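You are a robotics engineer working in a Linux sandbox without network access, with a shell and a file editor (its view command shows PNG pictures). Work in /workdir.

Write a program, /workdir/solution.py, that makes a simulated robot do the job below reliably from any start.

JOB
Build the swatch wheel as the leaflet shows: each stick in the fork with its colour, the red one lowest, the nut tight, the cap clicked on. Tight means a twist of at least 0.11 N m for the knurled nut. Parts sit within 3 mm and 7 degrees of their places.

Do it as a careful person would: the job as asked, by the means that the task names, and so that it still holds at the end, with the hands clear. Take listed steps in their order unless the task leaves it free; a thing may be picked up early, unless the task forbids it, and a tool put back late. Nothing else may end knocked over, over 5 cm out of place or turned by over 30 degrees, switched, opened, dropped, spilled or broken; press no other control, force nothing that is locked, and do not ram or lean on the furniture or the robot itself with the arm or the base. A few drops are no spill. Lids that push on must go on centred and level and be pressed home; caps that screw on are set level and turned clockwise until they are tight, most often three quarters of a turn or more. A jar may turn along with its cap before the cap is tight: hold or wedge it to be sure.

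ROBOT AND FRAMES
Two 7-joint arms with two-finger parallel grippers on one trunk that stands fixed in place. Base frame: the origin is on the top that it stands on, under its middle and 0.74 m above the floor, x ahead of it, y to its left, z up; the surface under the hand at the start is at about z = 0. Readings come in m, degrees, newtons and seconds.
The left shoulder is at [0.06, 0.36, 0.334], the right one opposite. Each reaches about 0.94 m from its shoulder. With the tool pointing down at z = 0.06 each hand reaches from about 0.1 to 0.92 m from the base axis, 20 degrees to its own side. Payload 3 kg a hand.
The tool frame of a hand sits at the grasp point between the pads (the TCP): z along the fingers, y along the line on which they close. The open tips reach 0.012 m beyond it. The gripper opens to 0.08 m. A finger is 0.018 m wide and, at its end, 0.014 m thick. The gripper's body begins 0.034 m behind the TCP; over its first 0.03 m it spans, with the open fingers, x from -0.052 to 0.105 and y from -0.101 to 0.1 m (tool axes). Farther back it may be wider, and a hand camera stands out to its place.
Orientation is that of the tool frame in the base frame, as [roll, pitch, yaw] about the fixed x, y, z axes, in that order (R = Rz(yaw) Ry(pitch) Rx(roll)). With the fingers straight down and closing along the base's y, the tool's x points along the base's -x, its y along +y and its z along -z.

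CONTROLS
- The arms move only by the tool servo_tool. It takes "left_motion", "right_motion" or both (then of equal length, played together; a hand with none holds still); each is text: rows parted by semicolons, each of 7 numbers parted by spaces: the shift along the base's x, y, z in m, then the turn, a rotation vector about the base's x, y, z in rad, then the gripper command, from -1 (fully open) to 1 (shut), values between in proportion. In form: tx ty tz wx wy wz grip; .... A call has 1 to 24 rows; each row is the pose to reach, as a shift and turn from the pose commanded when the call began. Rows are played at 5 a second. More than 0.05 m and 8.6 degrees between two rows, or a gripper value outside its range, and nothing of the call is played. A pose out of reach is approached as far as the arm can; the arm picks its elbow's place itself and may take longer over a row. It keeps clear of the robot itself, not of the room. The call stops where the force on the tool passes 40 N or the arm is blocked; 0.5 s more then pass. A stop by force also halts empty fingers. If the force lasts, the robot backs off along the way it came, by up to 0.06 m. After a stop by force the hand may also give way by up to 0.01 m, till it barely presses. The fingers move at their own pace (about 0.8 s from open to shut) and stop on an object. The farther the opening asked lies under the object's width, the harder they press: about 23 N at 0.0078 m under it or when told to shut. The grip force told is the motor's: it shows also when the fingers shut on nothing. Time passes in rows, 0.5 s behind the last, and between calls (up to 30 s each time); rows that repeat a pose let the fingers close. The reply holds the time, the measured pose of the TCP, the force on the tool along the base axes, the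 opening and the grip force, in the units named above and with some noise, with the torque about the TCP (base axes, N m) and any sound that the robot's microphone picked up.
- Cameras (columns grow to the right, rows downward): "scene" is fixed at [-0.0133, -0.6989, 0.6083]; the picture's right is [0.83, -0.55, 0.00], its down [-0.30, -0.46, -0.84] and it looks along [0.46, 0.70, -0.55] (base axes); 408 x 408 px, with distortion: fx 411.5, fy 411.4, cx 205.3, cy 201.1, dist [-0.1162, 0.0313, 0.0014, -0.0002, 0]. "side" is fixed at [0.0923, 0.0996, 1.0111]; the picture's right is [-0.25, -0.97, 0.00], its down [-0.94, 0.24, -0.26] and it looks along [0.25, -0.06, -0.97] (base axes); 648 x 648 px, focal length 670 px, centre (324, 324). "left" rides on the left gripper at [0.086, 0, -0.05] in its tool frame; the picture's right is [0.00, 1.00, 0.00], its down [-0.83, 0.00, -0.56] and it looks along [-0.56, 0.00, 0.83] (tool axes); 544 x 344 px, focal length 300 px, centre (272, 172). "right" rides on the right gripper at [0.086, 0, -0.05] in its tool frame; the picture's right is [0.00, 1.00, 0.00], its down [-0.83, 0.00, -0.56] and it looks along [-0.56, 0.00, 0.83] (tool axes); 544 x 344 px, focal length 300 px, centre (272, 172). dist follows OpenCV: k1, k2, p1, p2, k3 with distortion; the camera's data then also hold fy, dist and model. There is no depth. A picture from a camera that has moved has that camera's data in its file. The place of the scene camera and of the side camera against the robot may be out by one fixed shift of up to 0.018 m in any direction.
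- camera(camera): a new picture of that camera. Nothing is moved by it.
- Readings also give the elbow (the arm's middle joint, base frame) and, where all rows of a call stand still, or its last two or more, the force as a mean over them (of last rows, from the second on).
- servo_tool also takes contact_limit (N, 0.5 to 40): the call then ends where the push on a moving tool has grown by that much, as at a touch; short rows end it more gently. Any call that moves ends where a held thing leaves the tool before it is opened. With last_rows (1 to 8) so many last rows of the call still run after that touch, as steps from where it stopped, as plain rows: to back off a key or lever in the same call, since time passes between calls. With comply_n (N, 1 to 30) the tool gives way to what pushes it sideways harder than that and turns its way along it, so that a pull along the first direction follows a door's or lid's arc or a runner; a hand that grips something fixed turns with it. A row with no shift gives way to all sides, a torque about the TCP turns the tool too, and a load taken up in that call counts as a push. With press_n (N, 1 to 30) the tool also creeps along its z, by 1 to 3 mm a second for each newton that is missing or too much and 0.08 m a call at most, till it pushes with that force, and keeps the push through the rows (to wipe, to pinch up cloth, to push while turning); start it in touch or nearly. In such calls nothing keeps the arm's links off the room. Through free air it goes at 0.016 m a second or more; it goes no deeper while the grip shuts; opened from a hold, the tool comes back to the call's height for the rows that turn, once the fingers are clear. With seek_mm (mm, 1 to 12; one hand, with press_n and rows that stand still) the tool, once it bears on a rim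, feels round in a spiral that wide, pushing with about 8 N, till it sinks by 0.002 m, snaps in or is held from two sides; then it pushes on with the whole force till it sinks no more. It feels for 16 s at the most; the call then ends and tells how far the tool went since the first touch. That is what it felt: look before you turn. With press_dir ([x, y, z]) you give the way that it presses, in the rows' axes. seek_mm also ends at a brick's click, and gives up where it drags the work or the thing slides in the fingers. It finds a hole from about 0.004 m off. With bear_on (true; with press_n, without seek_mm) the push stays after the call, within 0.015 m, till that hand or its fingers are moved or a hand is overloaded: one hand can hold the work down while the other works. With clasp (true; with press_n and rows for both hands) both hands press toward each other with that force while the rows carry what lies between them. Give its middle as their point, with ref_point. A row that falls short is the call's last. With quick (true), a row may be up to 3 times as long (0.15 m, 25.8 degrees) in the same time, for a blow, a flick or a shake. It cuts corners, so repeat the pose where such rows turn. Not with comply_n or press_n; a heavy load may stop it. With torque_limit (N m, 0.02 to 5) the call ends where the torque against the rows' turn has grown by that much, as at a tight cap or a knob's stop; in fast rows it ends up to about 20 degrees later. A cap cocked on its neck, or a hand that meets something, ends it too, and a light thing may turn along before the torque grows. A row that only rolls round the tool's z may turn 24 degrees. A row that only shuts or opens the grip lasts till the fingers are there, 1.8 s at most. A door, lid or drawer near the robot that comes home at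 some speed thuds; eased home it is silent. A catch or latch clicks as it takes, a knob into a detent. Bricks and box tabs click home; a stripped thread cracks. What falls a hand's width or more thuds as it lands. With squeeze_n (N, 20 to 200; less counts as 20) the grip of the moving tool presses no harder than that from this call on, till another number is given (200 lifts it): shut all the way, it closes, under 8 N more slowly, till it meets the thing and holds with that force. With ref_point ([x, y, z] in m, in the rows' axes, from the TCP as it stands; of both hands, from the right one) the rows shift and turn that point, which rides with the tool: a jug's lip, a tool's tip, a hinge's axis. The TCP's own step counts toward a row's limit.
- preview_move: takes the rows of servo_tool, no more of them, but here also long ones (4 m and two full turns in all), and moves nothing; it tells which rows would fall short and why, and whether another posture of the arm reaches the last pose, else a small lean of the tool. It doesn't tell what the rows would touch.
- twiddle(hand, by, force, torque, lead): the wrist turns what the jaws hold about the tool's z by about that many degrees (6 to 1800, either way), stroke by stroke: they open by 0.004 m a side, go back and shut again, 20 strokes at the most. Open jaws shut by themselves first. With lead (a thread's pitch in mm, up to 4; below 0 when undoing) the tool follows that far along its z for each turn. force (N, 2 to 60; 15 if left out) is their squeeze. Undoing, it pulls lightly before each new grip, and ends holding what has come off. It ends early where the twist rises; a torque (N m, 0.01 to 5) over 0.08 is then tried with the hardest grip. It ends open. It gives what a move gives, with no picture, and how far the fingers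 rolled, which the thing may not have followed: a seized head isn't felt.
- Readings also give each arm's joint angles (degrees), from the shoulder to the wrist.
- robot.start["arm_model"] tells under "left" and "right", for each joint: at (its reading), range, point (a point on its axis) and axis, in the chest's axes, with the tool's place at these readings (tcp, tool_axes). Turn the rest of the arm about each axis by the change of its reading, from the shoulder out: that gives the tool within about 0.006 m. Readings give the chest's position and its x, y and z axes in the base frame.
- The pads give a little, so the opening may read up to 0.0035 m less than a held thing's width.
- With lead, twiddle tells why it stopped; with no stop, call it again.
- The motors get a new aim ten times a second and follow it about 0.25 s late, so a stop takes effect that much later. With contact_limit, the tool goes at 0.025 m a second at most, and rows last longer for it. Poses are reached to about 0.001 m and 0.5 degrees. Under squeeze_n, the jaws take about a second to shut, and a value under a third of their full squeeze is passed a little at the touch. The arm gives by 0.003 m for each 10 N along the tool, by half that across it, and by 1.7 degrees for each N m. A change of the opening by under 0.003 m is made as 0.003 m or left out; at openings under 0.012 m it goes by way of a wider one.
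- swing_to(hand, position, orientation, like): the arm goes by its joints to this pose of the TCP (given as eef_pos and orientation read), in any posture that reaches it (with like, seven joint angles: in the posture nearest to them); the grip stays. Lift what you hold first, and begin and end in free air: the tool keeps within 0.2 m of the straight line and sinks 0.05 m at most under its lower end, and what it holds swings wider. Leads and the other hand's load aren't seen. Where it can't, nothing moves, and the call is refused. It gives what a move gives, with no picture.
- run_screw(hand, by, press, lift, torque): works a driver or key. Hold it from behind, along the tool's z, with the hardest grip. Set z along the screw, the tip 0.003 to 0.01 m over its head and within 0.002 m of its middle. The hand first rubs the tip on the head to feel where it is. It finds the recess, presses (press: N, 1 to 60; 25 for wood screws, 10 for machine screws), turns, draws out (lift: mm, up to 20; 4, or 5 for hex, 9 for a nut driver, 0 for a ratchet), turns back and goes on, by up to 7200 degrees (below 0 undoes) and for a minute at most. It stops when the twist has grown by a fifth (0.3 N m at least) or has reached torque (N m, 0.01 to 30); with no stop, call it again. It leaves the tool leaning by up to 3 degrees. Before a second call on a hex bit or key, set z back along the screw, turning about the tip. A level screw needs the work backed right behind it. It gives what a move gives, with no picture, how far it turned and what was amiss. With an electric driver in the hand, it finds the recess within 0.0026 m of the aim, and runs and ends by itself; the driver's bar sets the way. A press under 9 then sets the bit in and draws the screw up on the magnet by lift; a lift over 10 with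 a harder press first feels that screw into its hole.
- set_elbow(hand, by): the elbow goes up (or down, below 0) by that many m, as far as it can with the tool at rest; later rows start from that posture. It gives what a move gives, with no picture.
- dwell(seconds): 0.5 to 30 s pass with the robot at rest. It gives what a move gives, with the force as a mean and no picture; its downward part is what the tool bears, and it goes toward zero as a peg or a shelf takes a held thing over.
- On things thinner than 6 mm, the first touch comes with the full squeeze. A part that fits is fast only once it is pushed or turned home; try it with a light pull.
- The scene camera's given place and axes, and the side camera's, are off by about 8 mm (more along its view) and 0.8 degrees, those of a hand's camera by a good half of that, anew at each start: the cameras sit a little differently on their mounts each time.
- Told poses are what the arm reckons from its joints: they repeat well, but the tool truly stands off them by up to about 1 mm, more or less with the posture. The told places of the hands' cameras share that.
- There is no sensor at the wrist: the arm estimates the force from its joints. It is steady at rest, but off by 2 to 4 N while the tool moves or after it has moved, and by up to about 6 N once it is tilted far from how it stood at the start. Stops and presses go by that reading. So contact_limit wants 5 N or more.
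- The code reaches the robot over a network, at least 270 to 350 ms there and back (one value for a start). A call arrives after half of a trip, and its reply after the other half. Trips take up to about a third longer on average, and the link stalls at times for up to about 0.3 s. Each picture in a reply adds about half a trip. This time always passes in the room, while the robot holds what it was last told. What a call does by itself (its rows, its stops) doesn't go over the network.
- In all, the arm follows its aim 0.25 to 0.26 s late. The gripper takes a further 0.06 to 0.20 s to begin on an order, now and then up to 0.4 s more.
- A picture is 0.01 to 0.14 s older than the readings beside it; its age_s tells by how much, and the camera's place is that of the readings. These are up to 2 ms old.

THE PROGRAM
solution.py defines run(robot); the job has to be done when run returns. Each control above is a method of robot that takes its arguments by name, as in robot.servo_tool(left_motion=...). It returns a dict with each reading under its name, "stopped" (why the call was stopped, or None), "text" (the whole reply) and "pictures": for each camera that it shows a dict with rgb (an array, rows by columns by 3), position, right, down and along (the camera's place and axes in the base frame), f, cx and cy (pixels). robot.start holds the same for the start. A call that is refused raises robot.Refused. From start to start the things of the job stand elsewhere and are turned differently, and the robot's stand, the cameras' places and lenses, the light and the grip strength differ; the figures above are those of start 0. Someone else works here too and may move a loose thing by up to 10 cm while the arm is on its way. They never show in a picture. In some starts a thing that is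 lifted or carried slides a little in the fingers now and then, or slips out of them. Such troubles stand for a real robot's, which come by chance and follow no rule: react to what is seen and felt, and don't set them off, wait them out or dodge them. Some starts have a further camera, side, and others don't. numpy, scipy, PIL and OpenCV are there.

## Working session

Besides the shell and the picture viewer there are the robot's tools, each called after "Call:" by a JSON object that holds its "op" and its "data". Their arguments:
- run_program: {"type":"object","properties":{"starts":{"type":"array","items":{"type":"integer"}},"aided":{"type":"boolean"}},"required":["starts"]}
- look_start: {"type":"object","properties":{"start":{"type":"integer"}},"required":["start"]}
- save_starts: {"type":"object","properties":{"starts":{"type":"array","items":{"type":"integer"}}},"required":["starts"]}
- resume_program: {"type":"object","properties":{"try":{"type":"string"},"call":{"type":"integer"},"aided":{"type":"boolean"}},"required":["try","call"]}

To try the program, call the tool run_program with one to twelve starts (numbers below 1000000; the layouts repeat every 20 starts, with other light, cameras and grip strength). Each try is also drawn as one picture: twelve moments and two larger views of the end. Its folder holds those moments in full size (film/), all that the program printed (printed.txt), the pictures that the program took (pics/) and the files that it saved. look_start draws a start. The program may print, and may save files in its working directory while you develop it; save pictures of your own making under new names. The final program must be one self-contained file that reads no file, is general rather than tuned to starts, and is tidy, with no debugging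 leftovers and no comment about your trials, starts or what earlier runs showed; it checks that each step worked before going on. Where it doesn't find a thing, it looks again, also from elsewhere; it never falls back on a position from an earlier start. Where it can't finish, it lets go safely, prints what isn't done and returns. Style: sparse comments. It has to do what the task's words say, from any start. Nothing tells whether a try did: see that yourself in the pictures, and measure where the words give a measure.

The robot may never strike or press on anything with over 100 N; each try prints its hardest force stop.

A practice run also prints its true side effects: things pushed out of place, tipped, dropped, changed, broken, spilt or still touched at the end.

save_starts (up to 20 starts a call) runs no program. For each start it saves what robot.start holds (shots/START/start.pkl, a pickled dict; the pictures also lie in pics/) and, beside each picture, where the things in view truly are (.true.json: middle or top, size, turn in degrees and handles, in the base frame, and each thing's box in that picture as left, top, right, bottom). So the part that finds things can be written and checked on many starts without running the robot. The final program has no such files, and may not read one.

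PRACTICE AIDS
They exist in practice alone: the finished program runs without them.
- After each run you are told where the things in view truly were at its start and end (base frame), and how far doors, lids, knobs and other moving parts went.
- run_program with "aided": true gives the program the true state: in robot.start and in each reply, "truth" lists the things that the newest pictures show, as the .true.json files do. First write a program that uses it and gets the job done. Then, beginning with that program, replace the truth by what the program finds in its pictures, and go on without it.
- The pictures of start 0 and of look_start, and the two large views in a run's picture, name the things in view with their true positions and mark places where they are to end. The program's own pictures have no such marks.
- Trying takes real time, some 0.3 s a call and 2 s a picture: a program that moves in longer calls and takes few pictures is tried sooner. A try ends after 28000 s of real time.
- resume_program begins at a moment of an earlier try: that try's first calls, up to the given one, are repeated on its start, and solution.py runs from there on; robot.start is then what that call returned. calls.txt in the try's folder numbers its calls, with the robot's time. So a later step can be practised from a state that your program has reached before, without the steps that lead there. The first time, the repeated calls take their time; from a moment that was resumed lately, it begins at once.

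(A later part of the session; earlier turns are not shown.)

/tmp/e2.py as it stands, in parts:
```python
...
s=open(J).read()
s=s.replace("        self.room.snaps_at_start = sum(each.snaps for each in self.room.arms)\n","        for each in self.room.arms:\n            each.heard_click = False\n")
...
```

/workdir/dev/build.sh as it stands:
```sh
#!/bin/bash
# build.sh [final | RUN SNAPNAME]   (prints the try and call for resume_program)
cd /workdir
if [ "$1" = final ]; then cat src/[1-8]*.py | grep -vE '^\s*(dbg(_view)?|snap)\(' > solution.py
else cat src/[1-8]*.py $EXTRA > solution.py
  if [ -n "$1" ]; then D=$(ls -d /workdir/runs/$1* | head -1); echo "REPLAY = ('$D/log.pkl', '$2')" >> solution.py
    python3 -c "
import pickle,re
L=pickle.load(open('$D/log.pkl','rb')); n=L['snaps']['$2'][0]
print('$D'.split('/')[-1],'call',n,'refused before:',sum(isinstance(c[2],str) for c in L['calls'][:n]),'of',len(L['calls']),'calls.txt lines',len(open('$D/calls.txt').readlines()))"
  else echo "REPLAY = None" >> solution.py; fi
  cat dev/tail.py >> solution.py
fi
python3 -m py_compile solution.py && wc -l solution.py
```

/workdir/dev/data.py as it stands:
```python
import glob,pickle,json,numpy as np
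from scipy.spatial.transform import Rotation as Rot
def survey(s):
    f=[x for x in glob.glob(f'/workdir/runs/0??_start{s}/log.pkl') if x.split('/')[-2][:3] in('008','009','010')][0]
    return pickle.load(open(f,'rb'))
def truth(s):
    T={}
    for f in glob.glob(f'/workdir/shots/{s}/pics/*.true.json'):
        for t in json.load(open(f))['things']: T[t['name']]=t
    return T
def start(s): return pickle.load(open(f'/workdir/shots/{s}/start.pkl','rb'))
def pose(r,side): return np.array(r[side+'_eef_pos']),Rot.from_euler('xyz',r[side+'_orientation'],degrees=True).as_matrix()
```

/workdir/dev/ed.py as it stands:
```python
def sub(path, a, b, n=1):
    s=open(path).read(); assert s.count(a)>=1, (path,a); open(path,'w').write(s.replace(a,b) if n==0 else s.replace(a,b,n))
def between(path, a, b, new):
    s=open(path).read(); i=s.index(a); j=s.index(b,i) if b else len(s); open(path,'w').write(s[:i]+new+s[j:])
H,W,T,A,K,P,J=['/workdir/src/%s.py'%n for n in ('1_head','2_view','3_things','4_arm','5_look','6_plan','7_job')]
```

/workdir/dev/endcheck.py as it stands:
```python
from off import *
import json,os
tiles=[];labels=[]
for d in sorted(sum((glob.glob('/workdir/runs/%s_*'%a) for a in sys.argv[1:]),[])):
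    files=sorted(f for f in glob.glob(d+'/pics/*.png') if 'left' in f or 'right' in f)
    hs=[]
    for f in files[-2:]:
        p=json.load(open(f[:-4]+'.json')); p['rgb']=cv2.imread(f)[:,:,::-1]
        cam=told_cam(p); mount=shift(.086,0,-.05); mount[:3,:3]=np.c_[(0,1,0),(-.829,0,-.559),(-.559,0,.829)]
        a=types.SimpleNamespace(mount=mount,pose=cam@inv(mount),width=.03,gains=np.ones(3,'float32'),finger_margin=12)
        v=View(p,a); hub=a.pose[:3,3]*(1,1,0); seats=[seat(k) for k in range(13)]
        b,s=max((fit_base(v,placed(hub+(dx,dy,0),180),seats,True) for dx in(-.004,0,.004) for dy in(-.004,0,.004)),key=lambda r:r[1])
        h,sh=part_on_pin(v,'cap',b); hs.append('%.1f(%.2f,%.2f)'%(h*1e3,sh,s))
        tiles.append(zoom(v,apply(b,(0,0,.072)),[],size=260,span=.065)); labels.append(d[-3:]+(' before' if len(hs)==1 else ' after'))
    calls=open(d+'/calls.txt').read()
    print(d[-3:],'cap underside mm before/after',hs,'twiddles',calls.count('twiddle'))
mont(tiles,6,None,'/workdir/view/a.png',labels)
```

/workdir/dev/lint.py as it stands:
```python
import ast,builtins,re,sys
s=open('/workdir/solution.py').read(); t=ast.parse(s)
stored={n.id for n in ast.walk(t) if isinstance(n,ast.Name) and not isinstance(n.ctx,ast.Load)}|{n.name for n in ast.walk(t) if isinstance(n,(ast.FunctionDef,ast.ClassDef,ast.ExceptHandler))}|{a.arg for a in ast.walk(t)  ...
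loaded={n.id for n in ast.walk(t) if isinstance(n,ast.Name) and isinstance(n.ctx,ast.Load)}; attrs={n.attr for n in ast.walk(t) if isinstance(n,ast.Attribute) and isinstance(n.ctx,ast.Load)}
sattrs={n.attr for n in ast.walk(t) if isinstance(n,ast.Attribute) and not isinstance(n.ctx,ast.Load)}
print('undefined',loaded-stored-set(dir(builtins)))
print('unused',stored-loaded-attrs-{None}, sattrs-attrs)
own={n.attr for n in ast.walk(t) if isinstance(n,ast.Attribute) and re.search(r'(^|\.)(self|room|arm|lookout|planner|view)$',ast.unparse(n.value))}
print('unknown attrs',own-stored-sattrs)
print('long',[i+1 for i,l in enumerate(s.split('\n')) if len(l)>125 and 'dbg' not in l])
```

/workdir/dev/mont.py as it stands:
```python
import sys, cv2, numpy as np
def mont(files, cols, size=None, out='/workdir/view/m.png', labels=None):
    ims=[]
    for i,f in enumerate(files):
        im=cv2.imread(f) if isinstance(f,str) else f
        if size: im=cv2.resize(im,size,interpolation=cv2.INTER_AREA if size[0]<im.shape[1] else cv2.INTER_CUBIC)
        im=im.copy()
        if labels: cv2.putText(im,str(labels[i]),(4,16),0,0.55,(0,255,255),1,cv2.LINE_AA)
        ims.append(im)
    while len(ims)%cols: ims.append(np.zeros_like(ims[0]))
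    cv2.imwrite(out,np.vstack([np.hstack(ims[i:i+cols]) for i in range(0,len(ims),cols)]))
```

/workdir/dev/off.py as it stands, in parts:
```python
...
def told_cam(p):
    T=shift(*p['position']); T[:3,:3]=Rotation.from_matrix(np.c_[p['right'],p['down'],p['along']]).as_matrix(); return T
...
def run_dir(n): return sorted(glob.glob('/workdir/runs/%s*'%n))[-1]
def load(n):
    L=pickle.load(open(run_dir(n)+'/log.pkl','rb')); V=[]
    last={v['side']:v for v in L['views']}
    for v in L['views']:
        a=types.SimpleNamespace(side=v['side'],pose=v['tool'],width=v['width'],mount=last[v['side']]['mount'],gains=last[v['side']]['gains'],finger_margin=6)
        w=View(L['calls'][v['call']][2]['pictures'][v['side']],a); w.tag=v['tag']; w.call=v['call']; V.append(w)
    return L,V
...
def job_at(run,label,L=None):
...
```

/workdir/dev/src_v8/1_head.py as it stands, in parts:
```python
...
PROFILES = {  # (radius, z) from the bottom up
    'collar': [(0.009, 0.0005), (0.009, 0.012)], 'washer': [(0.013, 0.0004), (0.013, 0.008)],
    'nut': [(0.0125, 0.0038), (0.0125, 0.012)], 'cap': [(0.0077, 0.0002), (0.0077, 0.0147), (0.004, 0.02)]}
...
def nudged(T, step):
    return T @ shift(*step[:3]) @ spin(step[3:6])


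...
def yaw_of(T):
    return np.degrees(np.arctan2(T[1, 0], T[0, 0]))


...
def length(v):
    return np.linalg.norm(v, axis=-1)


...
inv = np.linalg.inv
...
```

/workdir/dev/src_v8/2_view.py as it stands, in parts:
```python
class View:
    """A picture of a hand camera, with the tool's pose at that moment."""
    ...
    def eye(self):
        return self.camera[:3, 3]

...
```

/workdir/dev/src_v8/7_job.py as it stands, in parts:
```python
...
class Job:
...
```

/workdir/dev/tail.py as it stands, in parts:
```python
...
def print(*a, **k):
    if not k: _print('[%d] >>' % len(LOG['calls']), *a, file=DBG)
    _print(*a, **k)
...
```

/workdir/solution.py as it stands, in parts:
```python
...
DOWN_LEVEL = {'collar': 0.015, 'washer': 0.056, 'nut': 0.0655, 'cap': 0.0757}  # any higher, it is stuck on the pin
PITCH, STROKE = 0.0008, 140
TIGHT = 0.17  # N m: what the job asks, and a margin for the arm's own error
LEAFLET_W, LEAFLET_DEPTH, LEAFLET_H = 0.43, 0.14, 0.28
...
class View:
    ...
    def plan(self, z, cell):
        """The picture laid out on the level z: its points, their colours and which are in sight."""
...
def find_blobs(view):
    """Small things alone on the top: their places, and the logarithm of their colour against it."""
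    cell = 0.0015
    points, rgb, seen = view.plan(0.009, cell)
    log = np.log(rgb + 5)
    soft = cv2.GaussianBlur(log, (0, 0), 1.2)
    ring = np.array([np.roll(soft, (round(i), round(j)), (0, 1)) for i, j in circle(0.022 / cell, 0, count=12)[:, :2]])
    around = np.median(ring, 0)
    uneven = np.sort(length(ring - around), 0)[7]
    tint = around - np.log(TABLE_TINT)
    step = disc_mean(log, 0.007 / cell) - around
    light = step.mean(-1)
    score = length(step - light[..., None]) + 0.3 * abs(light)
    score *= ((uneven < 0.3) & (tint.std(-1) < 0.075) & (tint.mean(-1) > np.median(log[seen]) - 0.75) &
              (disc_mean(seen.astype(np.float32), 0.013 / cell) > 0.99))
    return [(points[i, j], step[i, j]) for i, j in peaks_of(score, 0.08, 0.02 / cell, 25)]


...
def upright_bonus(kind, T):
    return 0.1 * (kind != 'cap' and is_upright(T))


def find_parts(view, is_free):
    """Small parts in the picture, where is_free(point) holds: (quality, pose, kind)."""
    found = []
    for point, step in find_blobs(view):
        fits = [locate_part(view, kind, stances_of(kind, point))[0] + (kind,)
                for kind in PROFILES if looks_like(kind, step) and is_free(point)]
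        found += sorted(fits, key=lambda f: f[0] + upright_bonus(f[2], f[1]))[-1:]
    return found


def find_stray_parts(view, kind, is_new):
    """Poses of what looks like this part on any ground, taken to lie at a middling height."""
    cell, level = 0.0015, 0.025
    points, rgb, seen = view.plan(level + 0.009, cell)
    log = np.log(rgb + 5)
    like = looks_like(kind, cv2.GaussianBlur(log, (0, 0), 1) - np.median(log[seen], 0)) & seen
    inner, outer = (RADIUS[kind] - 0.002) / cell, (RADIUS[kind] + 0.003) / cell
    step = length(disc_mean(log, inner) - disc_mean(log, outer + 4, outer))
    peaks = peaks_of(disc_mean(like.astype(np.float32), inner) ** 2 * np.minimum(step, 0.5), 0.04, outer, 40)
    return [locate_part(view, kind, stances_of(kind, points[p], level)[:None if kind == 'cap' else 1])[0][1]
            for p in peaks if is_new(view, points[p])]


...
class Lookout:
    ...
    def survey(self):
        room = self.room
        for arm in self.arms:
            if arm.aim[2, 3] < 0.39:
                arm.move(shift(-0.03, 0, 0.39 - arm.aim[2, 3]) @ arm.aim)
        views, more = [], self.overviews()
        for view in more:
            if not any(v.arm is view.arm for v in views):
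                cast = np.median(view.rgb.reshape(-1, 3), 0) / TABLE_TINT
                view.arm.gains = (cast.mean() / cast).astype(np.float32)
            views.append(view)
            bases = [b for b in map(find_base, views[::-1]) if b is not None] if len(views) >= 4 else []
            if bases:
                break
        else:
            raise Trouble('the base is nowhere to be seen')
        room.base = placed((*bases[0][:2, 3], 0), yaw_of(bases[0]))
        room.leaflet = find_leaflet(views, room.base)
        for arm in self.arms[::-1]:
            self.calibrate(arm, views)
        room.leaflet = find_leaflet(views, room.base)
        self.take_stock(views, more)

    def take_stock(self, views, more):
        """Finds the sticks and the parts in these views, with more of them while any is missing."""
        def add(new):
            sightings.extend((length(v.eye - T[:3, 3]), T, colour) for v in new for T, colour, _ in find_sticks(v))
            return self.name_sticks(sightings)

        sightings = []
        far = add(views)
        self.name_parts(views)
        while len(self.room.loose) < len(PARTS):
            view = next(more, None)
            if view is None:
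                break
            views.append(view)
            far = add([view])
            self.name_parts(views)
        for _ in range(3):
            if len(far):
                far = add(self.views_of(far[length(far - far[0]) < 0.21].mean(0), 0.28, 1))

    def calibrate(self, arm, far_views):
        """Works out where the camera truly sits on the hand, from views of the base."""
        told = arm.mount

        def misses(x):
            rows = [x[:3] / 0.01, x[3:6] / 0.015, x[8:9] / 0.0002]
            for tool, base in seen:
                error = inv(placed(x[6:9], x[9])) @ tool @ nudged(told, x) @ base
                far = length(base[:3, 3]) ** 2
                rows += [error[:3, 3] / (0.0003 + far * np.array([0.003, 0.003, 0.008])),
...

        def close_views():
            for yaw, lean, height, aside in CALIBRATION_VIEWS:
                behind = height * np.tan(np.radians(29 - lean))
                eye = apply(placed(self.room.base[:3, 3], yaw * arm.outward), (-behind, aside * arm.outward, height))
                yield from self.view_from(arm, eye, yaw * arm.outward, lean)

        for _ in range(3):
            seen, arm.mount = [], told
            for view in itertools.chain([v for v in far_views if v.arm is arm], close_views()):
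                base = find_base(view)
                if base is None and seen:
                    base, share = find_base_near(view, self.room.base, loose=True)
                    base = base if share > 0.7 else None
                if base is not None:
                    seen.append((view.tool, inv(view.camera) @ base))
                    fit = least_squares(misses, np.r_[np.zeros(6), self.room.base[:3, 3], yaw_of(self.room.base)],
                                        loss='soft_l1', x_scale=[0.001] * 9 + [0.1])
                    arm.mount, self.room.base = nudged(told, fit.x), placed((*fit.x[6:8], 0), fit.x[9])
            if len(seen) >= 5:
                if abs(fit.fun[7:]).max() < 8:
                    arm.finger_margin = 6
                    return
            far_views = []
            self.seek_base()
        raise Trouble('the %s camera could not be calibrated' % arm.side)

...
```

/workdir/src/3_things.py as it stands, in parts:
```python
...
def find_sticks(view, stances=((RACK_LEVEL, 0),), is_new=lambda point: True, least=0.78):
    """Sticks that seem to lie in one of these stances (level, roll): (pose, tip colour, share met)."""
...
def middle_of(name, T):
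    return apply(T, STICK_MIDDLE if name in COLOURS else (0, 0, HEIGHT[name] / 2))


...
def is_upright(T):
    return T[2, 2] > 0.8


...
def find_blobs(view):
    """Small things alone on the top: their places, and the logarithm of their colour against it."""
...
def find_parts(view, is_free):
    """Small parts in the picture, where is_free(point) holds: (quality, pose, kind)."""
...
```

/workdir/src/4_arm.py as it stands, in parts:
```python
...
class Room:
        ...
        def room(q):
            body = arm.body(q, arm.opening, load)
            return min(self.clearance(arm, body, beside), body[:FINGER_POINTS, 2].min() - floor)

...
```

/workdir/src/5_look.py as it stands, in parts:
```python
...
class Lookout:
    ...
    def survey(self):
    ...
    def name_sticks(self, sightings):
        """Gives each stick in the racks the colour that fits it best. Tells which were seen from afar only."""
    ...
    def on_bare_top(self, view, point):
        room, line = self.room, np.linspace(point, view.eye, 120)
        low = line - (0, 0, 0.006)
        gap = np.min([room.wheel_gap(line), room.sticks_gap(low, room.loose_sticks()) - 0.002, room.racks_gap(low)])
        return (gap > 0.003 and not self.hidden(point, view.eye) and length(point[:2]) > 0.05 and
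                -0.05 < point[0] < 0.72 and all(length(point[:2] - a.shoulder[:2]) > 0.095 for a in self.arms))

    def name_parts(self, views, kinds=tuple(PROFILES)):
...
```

View /workdir/view/a.png

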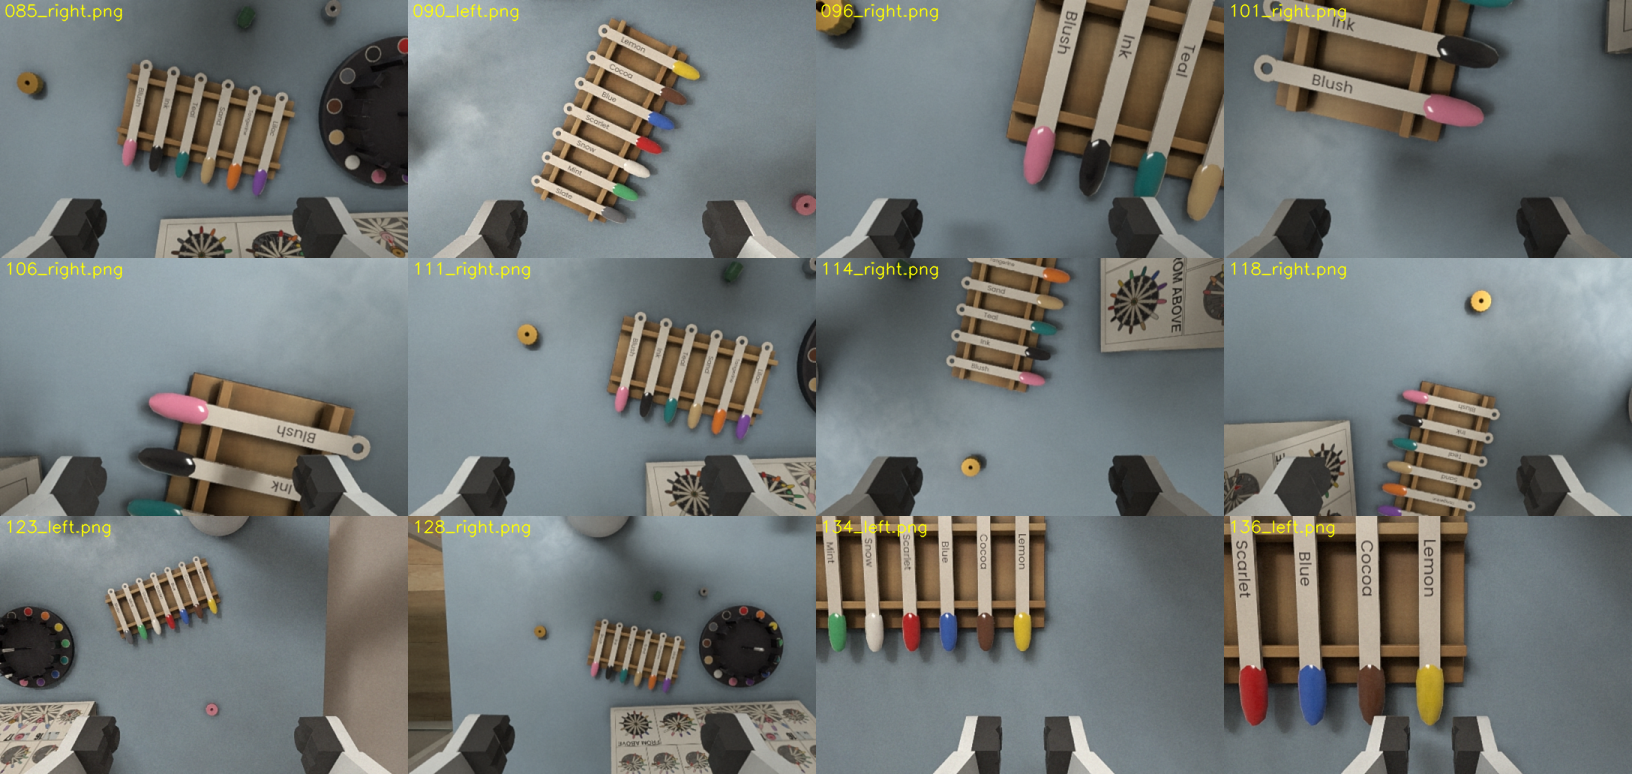

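```bash
cd /workdir/dev; cat > t57.py <<'E'
from off import *
import json
L,V0=load('053_start203'); job=job_at('053_start203','ready collar',L); room=job.room; lk=job.lookout
fresh=Job(types.SimpleNamespace(start=L['start'],Refused=KeyError))
d='/workdir/runs/052_start203'
V=[]
for f in sorted(glob.glob(d+'/pics/*.png')):
    n=int(f.split('/')[-1][:3])
    if not('left' in f or 'right' in f) or not 4<n<120: continue
    p=json.load(open(f[:-4]+'.json')); p['rgb']=cv2.imread(f)[:,:,::-1]; i='right' in f
    a=room.arms[i]; a.pose=told_cam(p)@inv(fresh.room.arms[i].mount); a.width=.08
    v=View(p,a); v.n=n; V.append(v)
pickle.dump([(v.n) for v in V],open('/tmp/n.pkl','wb'))
for v in V:
    B=[(p,s) for p,s in find_blobs(v) if min(length(p[:2]-(.25,-.134)),length(p[:2]-(.4,-.38)))<.025]
    F=[(k,round(q,2),(middle_of(k,T)*1e3).round().tolist(),is_upright(T)) for q,T,k in find_parts(v,partial(lk.on_bare_top,v)) if k=='collar' or length(T[:2,3]-(.25,-.134))<.02]
    print(v.n,[((p[:2]*1e3).round().tolist(),np.array([s[0]-s[1],s[1]-s[2],s.mean()]).round(2).astype(float).round(2).tolist(),bool(lk.on_bare_top(v,p))) for p,s in B],F)
E
python3 t57.py 2>&1 | cut -c1-260
```

```text
7 [] []
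12 [([389.0, -378.0], [0.2, 0.43, -0.28], False), ([251.0, -132.0], [0.14, 0.11, -0.24], True)] [('collar', np.float64(0.81), [251.0, -133.0, 6.0], np.True_)]
17 [([423.0, -380.0], [0.5, -0.07, -0.0], False), ([390.0, -379.0], [0.19, 0.21, -0.02], False)] []
22 [([419.0, -372.0], [0.47, -0.13, -0.06], False), ([386.0, -383.0], [0.18, 0.2, -0.28], False)] []
26 [([250.0, -134.0], [0.08, 0.05, 0.45], True)] [('collar', np.float64(0.86), [251.0, -134.0, 6.0], np.True_)]
29 [] []
33 [] [('collar', np.float64(0.23), [479.0, 65.0, 6.0], np.True_), ('collar', np.float64(0.24), [484.0, 9.0, 6.0], np.True_), ('collar', np.float64(0.2), [489.0, -154.0, 6.0], np.True_)]
37 [] []
41 [([272.0, -124.0], [-0.0, 0.0, -0.42], False)] []
45 [([267.0, -130.0], [0.02, 0.02, -0.62], True), ([248.0, -135.0], [0.08, 0.03, 0.41], True)] [('collar', np.float64(0.78), [252.0, -134.0, 6.0], np.True_)]
48 [] []
56 [] []
59 [] []
63 [([261.0, -133.0], [0.04, 0.04, -0.21], True)] [('collar', np.float64(0.27), [482.0, 63.0, 6.0], np.True_), ('collar', np.float64(0.36), [257.0, -129.0, 9.0], np.False_)]
67 [([257.0, -115.0], [0.0, -0.03, -0.23], True)] []
71 [([264.0, -130.0], [0.01, -0.01, -0.52], False), ([245.0, -136.0], [0.11, 0.08, 0.04], True), ([251.0, -112.0], [-0.06, -0.05, 0.05], False)] [('collar', np.float64(0.82), [251.0, -134.0, 6.0], np.True_)]
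75 [] []
78 [([384.0, -383.0], [0.14, 0.23, -0.19], False), ([404.0, -380.0], [0.35, -0.05, 0.01], False), ([249.0, -135.0], [0.09, 0.06, 0.37], True)] [('collar', np.float64(0.91), [251.0, -134.0, 6.0], np.True_)]
85 [([386.0, -383.0], [0.19, 0.23, -0.26], False), ([422.0, -371.0], [0.47, -0.13, -0.09], False), ([406.0, -386.0], [0.1, 0.09, -0.2], False)] [('collar', np.float64(0.28), [326.0, -488.0, 6.0], np.True_)]
90 [] []
96 [([392.0, -382.0], [0.18, 0.38, -0.52], False)] []
101 [([396.0, -385.0], [0.02, 0.22, -0.3], False)] []
106 [([397.0, -382.0], [0.22, 0.4, -0.55], False)] []
111 [([396.0, -383.0], [0.21, 0.35, -0.44], False)] [('collar', np.float64(0.54), [327.0, -486.0, 9.0], np.False_)]
114 [([397.0, -383.0], [0.19, 0.28, -0.45], False), ([422.0, -372.0], [0.51, -0.1, 0.13], False)] [('collar', np.float64(0.54), [342.0, -481.0, 9.0], np.False_), ('collar', np.float64(0.5), [331.0, -480.0, 9.0], np.False_)]
118 [([397.0, -383.0], [0.25, 0.37, -0.47], False)] [('collar', np.float64(0.24), [324.0, -491.0, 6.0], np.True_), ('collar', np.float64(0.43), [333.0, -481.0, 9.0], np.False_)]
```

```bash
cd /workdir/dev; sed '/^pickle.dump/,$d' t57.py > t58.py; cat >> t58.py <<'E'
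room.loose={}; room.racks=[]
W=[v for v in V if v.n<=78]; extra=[v for v in V if v.n in(85,90)]
S=[(length(v.eye-T[:3,3]),T,c) for v in W for T,c,_ in find_sticks(v)]
far=lk.name_sticks(S); print(len(room.racks),len(far),{k:(T[:2,3]*1e3).round().tolist() for k,T in room.loose.items()})
found=[(v.n,)+f for v in W for f in find_parts(v,partial(lk.on_bare_top,v))]
for n,q,T,k in found:
    if k=='collar': print(n,k,round(q,2),(middle_of(k,T)*1e3).round(),is_upright(T))
lk.name_parts(W); print({k:(middle_of(k,T)*1e3).round().tolist() for k,T in room.loose.items() if k in PROFILES})
E
python3 t58.py 2>&1 | cut -c1-520; sed -n 60,110p ../runs/052_start203/calls.txt | awk '{printf "%s:%s ",$1,substr($4,1,3)}'
```

```text
13 11 {'purple': [353.0, -191.0], 'orange': [346.0, -222.0], 'beige': [337.0, -253.0], 'teal': [330.0, -285.0], 'grey': [250.0, 133.0], 'black': [322.0, -316.0], 'green': [242.0, 163.0], 'pink': [315.0, -347.0], 'white': [231.0, 193.0], 'red': [220.0, 224.0], 'blue': [209.0, 254.0], 'brown': [198.0, 284.0], 'yellow': [185.0, 313.0]}
12 collar 0.81 [ 251. -133.    6.] True
26 collar 0.86 [ 251. -134.    6.] True
33 collar 0.23 [479.  65.   6.] True
33 collar 0.24 [484.   9.   6.] True
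33 collar 0.2 [ 489. -154.    6.] True
45 collar 0.78 [ 252. -134.    6.] True
63 collar 0.27 [482.  63.   6.] True
63 collar 0.36 [ 257. -129.    9.] False
71 collar 0.82 [ 251. -134.    6.] True
78 collar 0.91 [ 251. -134.    6.] True
{'collar': [251.0, -134.0, 6.0], 'washer': [512.0, 348.0, 4.0], 'nut': [333.0, -488.0, 6.0], 'cap': [259.0, -233.0, 8.0]}
60:cam 61:swi 62:ser 63:cam 64:swi 65:swi 66:swi 67:ser 68:cam 69:swi 70:swi 71:ser 72:cam 73:swi 74:swi 75:swi 76:ser 77:cam 78:ser 79:swi 80:ser 81:cam 82:ser 83:swi 84:ser 85:cam 86:ser 87:swi 88:ser 89:cam 90:swi 91:ser 92:cam 93:swi 94:ser 95:cam 96:swi 97:swi 98:ser 99:cam 100:swi 101:swi 102:ser 103:cam 104:swi 105:swi 106:swi 107:ser 108:cam 109:ser 110:cam 
```

```bash
cd /workdir/dev; cat > t59.py <<'E'
from off import *
import json
L=pickle.load(open(run_dir('053_start203')+'/log.pkl','rb'))
job=Job(types.SimpleNamespace(start=L['start'],Refused=KeyError)); room=job.room; lk=job.lookout
told=[a.mount.copy() for a in room.arms]
files=[f for f in sorted(glob.glob('/workdir/runs/052_start203/pics/*.png')) if ('left' in f or 'right' in f) and int(f.split('/')[-1][:3])>4]
def view_from(arm,eye,yaw,lean):
    p=json.load(open(files[0][:-4]+'.json'))
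    if length(np.array(p['position'])-eye)>.03: print('skip',eye.round(2),files[0][-14:],p['position']); return []
    f=files.pop(0); p['rgb']=cv2.imread(f)[:,:,::-1]; arm.pose=told_cam(p)@inv(told['right' in f]); arm.width=.08; room.last=arm
    v=View(p,arm); v.n=f[-14:]; return [v]
lk.view_from=view_from
for a in room.arms: a.move=lambda *x,**k:None
_np=lk.name_parts
def name_parts(views,*k):
    _np(views,*k); print(len(views),len(room.racks),room.leaflet[:2,3].round(3),yaw_of(room.leaflet),{k:(middle_of(k,T)*1e3).round().tolist() for k,T in room.loose.items()})
    print([(v.n,round(q,2),(middle_of(k,T)*1e3).round().tolist()) for v in views for q,T,k in find_parts(v,partial(lk.on_bare_top,v)) if k=='collar' and q>.4])
lk.name_parts=name_parts
lk.survey(); print(lk.doubted,[a.gains for a in room.arms])
E
python3 t59.py 2>&1 | cut -c1-900
```

```text
4 13 [ 0.5  -0.13] 2.0 {'black': [377.0, -328.0, 17.0], 'pink': [369.0, -359.0, 17.0], 'teal': [384.0, -297.0, 17.0], 'beige': [392.0, -266.0, 17.0], 'orange': [399.0, -235.0, 17.0], 'grey': [303.0, 152.0, 17.0], 'purple': [406.0, -203.0, 17.0], 'green': [292.0, 182.0, 17.0], 'brown': [248.0, 302.0, 17.0], 'blue': [259.0, 272.0, 17.0], 'yellow': [237.0, 332.0, 17.0], 'red': [270.0, 241.0, 17.0], 'white': [281.0, 212.0, 17.0], 'collar': [252.0, -134.0, 6.0], 'washer': [512.0, 347.0, 4.0], 'nut': [333.0, -488.0, 6.0], 'cap': [259.0, -233.0, 8.0]}
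[('/012_right.png', np.float64(0.82), [252.0, -134.0, 6.0])]
{'cap'} [array([0.88, 1.01, 1.15], dtype=float32), array([0.89, 1.  , 1.14], dtype=float32)]
```

```bash
cd /workdir/dev; sed '/^_np=/,$d' t59.py > t60.py; cat >> t60.py <<'E'
keep=[]
lk.take_stock=lambda views,more: keep.extend(views)
lk.survey()
rng=np.random.default_rng(1); tools=[v.tool.copy() for v in keep]
for v in keep: print(v.n,[(round(s,2),(T[:2,3]*1e3).round().tolist()) for T,c,s in find_sticks(v,least=.5) if T[1,3]<-.3])
for t in range(14):
    for v,T in zip(keep,tools): v.tool=nudged(T,rng.normal(0,1,6)*1e-4*(1+t/3))
    room.loose={}
    lk.name_sticks([(length(v.eye-T[:3,3]),T,c) for v in keep for T,c,_ in find_sticks(v)])
    F=[(v.n[1:4],round(float(q),2),(middle_of(k,T)*1e3).round()[:2].tolist()) for v in keep for q,T,k in find_parts(v,partial(lk.on_bare_top,v)) if k=='collar']
    print(len(room.racks),'pink' in room.loose and ((room.loose['pink'][:2,3]*1e3).round(),round(yaw_of(room.loose['pink']))),F)
print([(v.n[1:4],round(float(q),2),(middle_of(k,T)*1e3).round()[:2].tolist(),k) for v in keep for q,T,k in find_parts(v,lambda p:length(p[:2]-(.4,-.38))<.03)])
E
python3 t60.py 2>&1 | cut -c1-400
```

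```text
s/007_left.png []
/012_right.png [(0.99, [323.0, -315.0]), (1.0, [316.0, -347.0])]
s/017_left.png [(0.95, [322.0, -316.0])]
/022_right.png [(0.98, [323.0, -316.0]), (1.0, [316.0, -347.0])]
13 (array([ 316., -346.]), -13) [('012', 0.82, [252.0, -134.0])]
13 (array([ 316., -347.]), -13) [('012', 0.82, [251.0, -134.0])]
13 (array([ 316., -347.]), -13) [('012', 0.81, [251.0, -134.0])]
13 (array([ 316., -347.]), -13) [('012', 0.81, [252.0, -134.0])]
13 (array([ 316., -346.]), -13) [('012', 0.82, [251.0, -134.0])]
13 (array([ 316., -346.]), -13) [('012', 0.81, [252.0, -134.0])]
13 (array([ 316., -347.]), -13) [('012', 0.81, [252.0, -134.0])]
13 (array([ 316., -346.]), -13) [('012', 0.82, [252.0, -133.0])]
13 (array([ 315., -347.]), -13) [('012', 0.81, [251.0, -135.0])]
13 (array([ 316., -347.]), -13) [('012', 0.81, [252.0, -134.0])]
13 (array([ 317., -346.]), -13) [('012', 0.81, [252.0, -134.0])]
13 (array([ 317., -347.]), -13) [('012', 0.81, [252.0, -134.0])]
13 (array([ 316., -346.]), -13) [('012', 0.81, [251.0, -134.0])]
13 (array([ 317., -346.]), -13) [('012', 0.81, [253.0, -133.0])]
[('012', 0.71, [396.0, -380.0], 'nut'), ('012', 0.69, [420.0, -372.0], 'washer'), ('012', 0.81, [402.0, -380.0], 'collar'), ('/01', 0.47, [420.0, -375.0], 'washer'), ('/01', 0.61, [390.0, -376.0], 'collar'), ('022', 0.57, [420.0, -366.0], 'washer')]
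```

```bash
cd /workdir/dev; nproc; cat > t61.py <<'E'
from off import *
import os
from multiprocessing import Pool
cv2.setNumThreads(1)
def one(name):
    try:
        L,V=load(name); job=job_at(name,'ready collar',L); later=job_at(name,'ready red',L)
    except Exception as e: return name,None
    room,lk=job.room,job.lookout; nv=L['snaps']['ready collar'][1]; V=V[:nv]
    for v in V: v.arm.finger_margin=6
    out=[]
    for i,v in enumerate(V):
        for q,T,k in find_parts(v,partial(lk.on_bare_top,v)):
            m=middle_of(k,T)
            if q>.45: out.append((i,v.eye[2]>.45,k,q,m,bool(lk.on_bare_top(v,np.r_[m[:2],.009]))))
    return name,(out,{k:middle_of(k,room.loose[k]) for k in PROFILES if k in room.loose})
names=[d.split('/')[-1] for d in sorted(glob.glob('/workdir/runs/0[345]*')) if os.path.exists(d+'/log.pkl') and d.split('/')[-1][:3] in('036','038','040','041','042','047','049')]
with Pool(4) as p: R=[r for r in p.map(one,names) if r[1]]
pickle.dump(R,open('votes.pkl','wb')); print(len(R),len(names))
E
timeout 560 python3 t61.py; cat > t62.py <<'E'
from off import *
R=pickle.load(open('votes.pkl','rb'))
for title_,keep in (('now',lambda f:f[1]),('fitfilter',lambda f:f[1] and f[5]),('all',lambda f:True),('all+filter',lambda f:f[5])):
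    rows=[]
    for name,(F,true) in R:
        for k,P in true.items():
            S=[f for f in F if f[2]==k and keep(f)]
            votes=[(sum(g[3]**2 for g in S if length(g[4]-f[4])<.01)+f[3],length(f[4][:2]-P[:2])<.02) for f in S]
            t=max([v for v,ok in votes if ok],default=0); w=max([v for v,ok in votes if not ok],default=0)
            rows.append((round(float(t-w),2),round(float(t),2),name[:3]+name[9:],k))
    rows.sort(); print(title_,len(rows),'with false',sum(r[0]<r[1] for r in rows),rows[:8])
E
python3 t62.py
```

```text
2
28 30
now 112 with false 15 [(-0.72, 1.54, '042117', 'collar'), (0.88, 1.63, '049124', 'collar'), (0.88, 1.64, '042120', 'collar'), (1.22, 2.36, '042114', 'collar'), (1.26, 2.24, '038109', 'collar'), (1.29, 1.29, '042119', 'collar'), (1.34, 2.19, '049129', 'collar'), (1.34, 2.29, '042112', 'collar')]
fitfilter 112 with false 13 [(-0.72, 1.54, '042117', 'collar'), (0.88, 1.63, '049124', 'collar'), (0.88, 1.64, '042120', 'collar'), (1.22, 2.36, '042114', 'collar'), (1.26, 2.24, '038109', 'collar'), (1.29, 1.29, '042119', 'collar'), (1.34, 2.19, '049129', 'collar'), (1.35, 1.35, '038103', 'collar')]
all 112 with false 44 [(0.67, 1.73, '036102', 'cap'), (0.96, 1.69, '038103', 'nut'), (1.39, 2.14, '038106', 'collar'), (1.44, 2.25, '038108', 'collar'), (1.54, 1.54, '042114', 'washer'), (1.57, 1.57, '038104', 'cap'), (1.59, 1.59, '036115', 'collar'), (1.76, 1.76, '049124', 'cap')]
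all+filter 112 with false 26 [(1.39, 2.14, '038106', 'collar'), (1.54, 1.54, '042114', 'washer'), (1.57, 1.57, '038104', 'cap'), (1.59, 1.59, '036115', 'collar'), (1.69, 1.69, '038103', 'nut'), (1.73, 1.73, '036102', 'cap'), (1.76, 1.76, '049124', 'cap'), (2.13, 2.13, '042119', 'collar')]
```

```bash
cd /workdir/dev; python3 - <<'E'
from ed import *
sub(T,"""        found += sorted(fits, key=lambda f: f[0] + upright_bonus(f[2], f[1]))[-1:]
    return found
""","""        found += sorted(fits, key=lambda f: f[0] + upright_bonus(f[2], f[1]))[-1:]
    return [(quality, T, kind) for quality, T, kind in found if is_free(np.r_[middle_of(kind, T)[:2], BLOB_LEVEL])]
""")
sub(T,"    points, rgb, seen = view.plan(0.009, cell)\n","    points, rgb, seen = view.plan(BLOB_LEVEL, cell)\n")
sub(T,"view.plan(level + 0.009, cell)","view.plan(level + BLOB_LEVEL, cell)")
sub(H,"PITCH, STROKE = 0.0008, 140\n","BLOB_LEVEL = 0.009  # about the height at which a loose part shows\nPITCH, STROKE = 0.0008, 140\n")
sub(K,"""        for arm in self.arms[::-1]:
            self.calibrate(arm, views)
""","""        near = [view for arm in self.arms[::-1] for view in self.calibrate(arm, views)]
""")
sub(K,"self.take_stock(views, more)","self.take_stock(views, near, more)")
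sub(K,'''    def take_stock(self, views, more):
        """Finds the sticks and the parts in these views, with more of them while any is missing."""
''','''    def take_stock(self, views, near, more):
        """Finds the sticks and the parts in the overviews, with more of them while any is missing."""
''')
sub(K,"""        far = add(views)
        self.name_parts(views)
""","""        far = add(views)
        self.name_parts(views + near)
""")
sub(K,"""            far = add([view])
            self.name_parts(views)
""","""            far = add([view])
            self.name_parts(views + near)
""")
sub(K,'"""Works out where the camera truly sits on the hand, from views of the base."""','"""Works out where the camera truly sits on the hand, from views of the base. Gives the new ones."""')
sub(K,"""                yield from self.view_from(arm, eye, yaw * arm.outward, lean)
""","""                for view in self.view_from(arm, eye, yaw * arm.outward, lean):
                    taken.append(view)
                    yield view
""")
sub(K,"            seen, arm.mount = [], told\n","            seen, taken, arm.mount = [], [], told\n")
sub(K,"""                    arm.finger_margin = 6
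                    return
""","""                    arm.finger_margin = 6
                    return taken
""")
E
sed -i 's/^lk.name_parts=name_parts/lk.name_parts=name_parts; t0=time.process_time()/; s/^lk.survey(); /lk.survey(); print(time.process_time()-t0); /' t59.py; python3 t59.py | cut -c1-100,560-900
cd ..; dev/build.sh final; python3 dev/lint.py; awk 'length>120' solution.py | wc -l; rm -rf dev/src_v9; cp -r src dev/src_v9; cp solution.py dev/final_v9.py; md5sum solution.py
```

```text
18 13 [ 0.5  -0.13] 2.0 {'black': [377.0, -328.0, 17.0], 'pink': [369.0, -359.0, 17.0], 'teal': [384
[('/012_right.png', np.float64(0.82), [252.0, -134.0, 6.0]), ('/045_right.png', np.float64(0.78), [2
36.305675375
{'cap'} [array([0.88, 1.01, 1.15], dtype=float32), array([0.89, 1.  , 1.14], dtype=float32)]
1902 solution.py
undefined set()
unused {'__init__', '_'} set()
unknown attrs set()
long []
0
234e38f8197764857e4be1bb8f0cf271  solution.py
```

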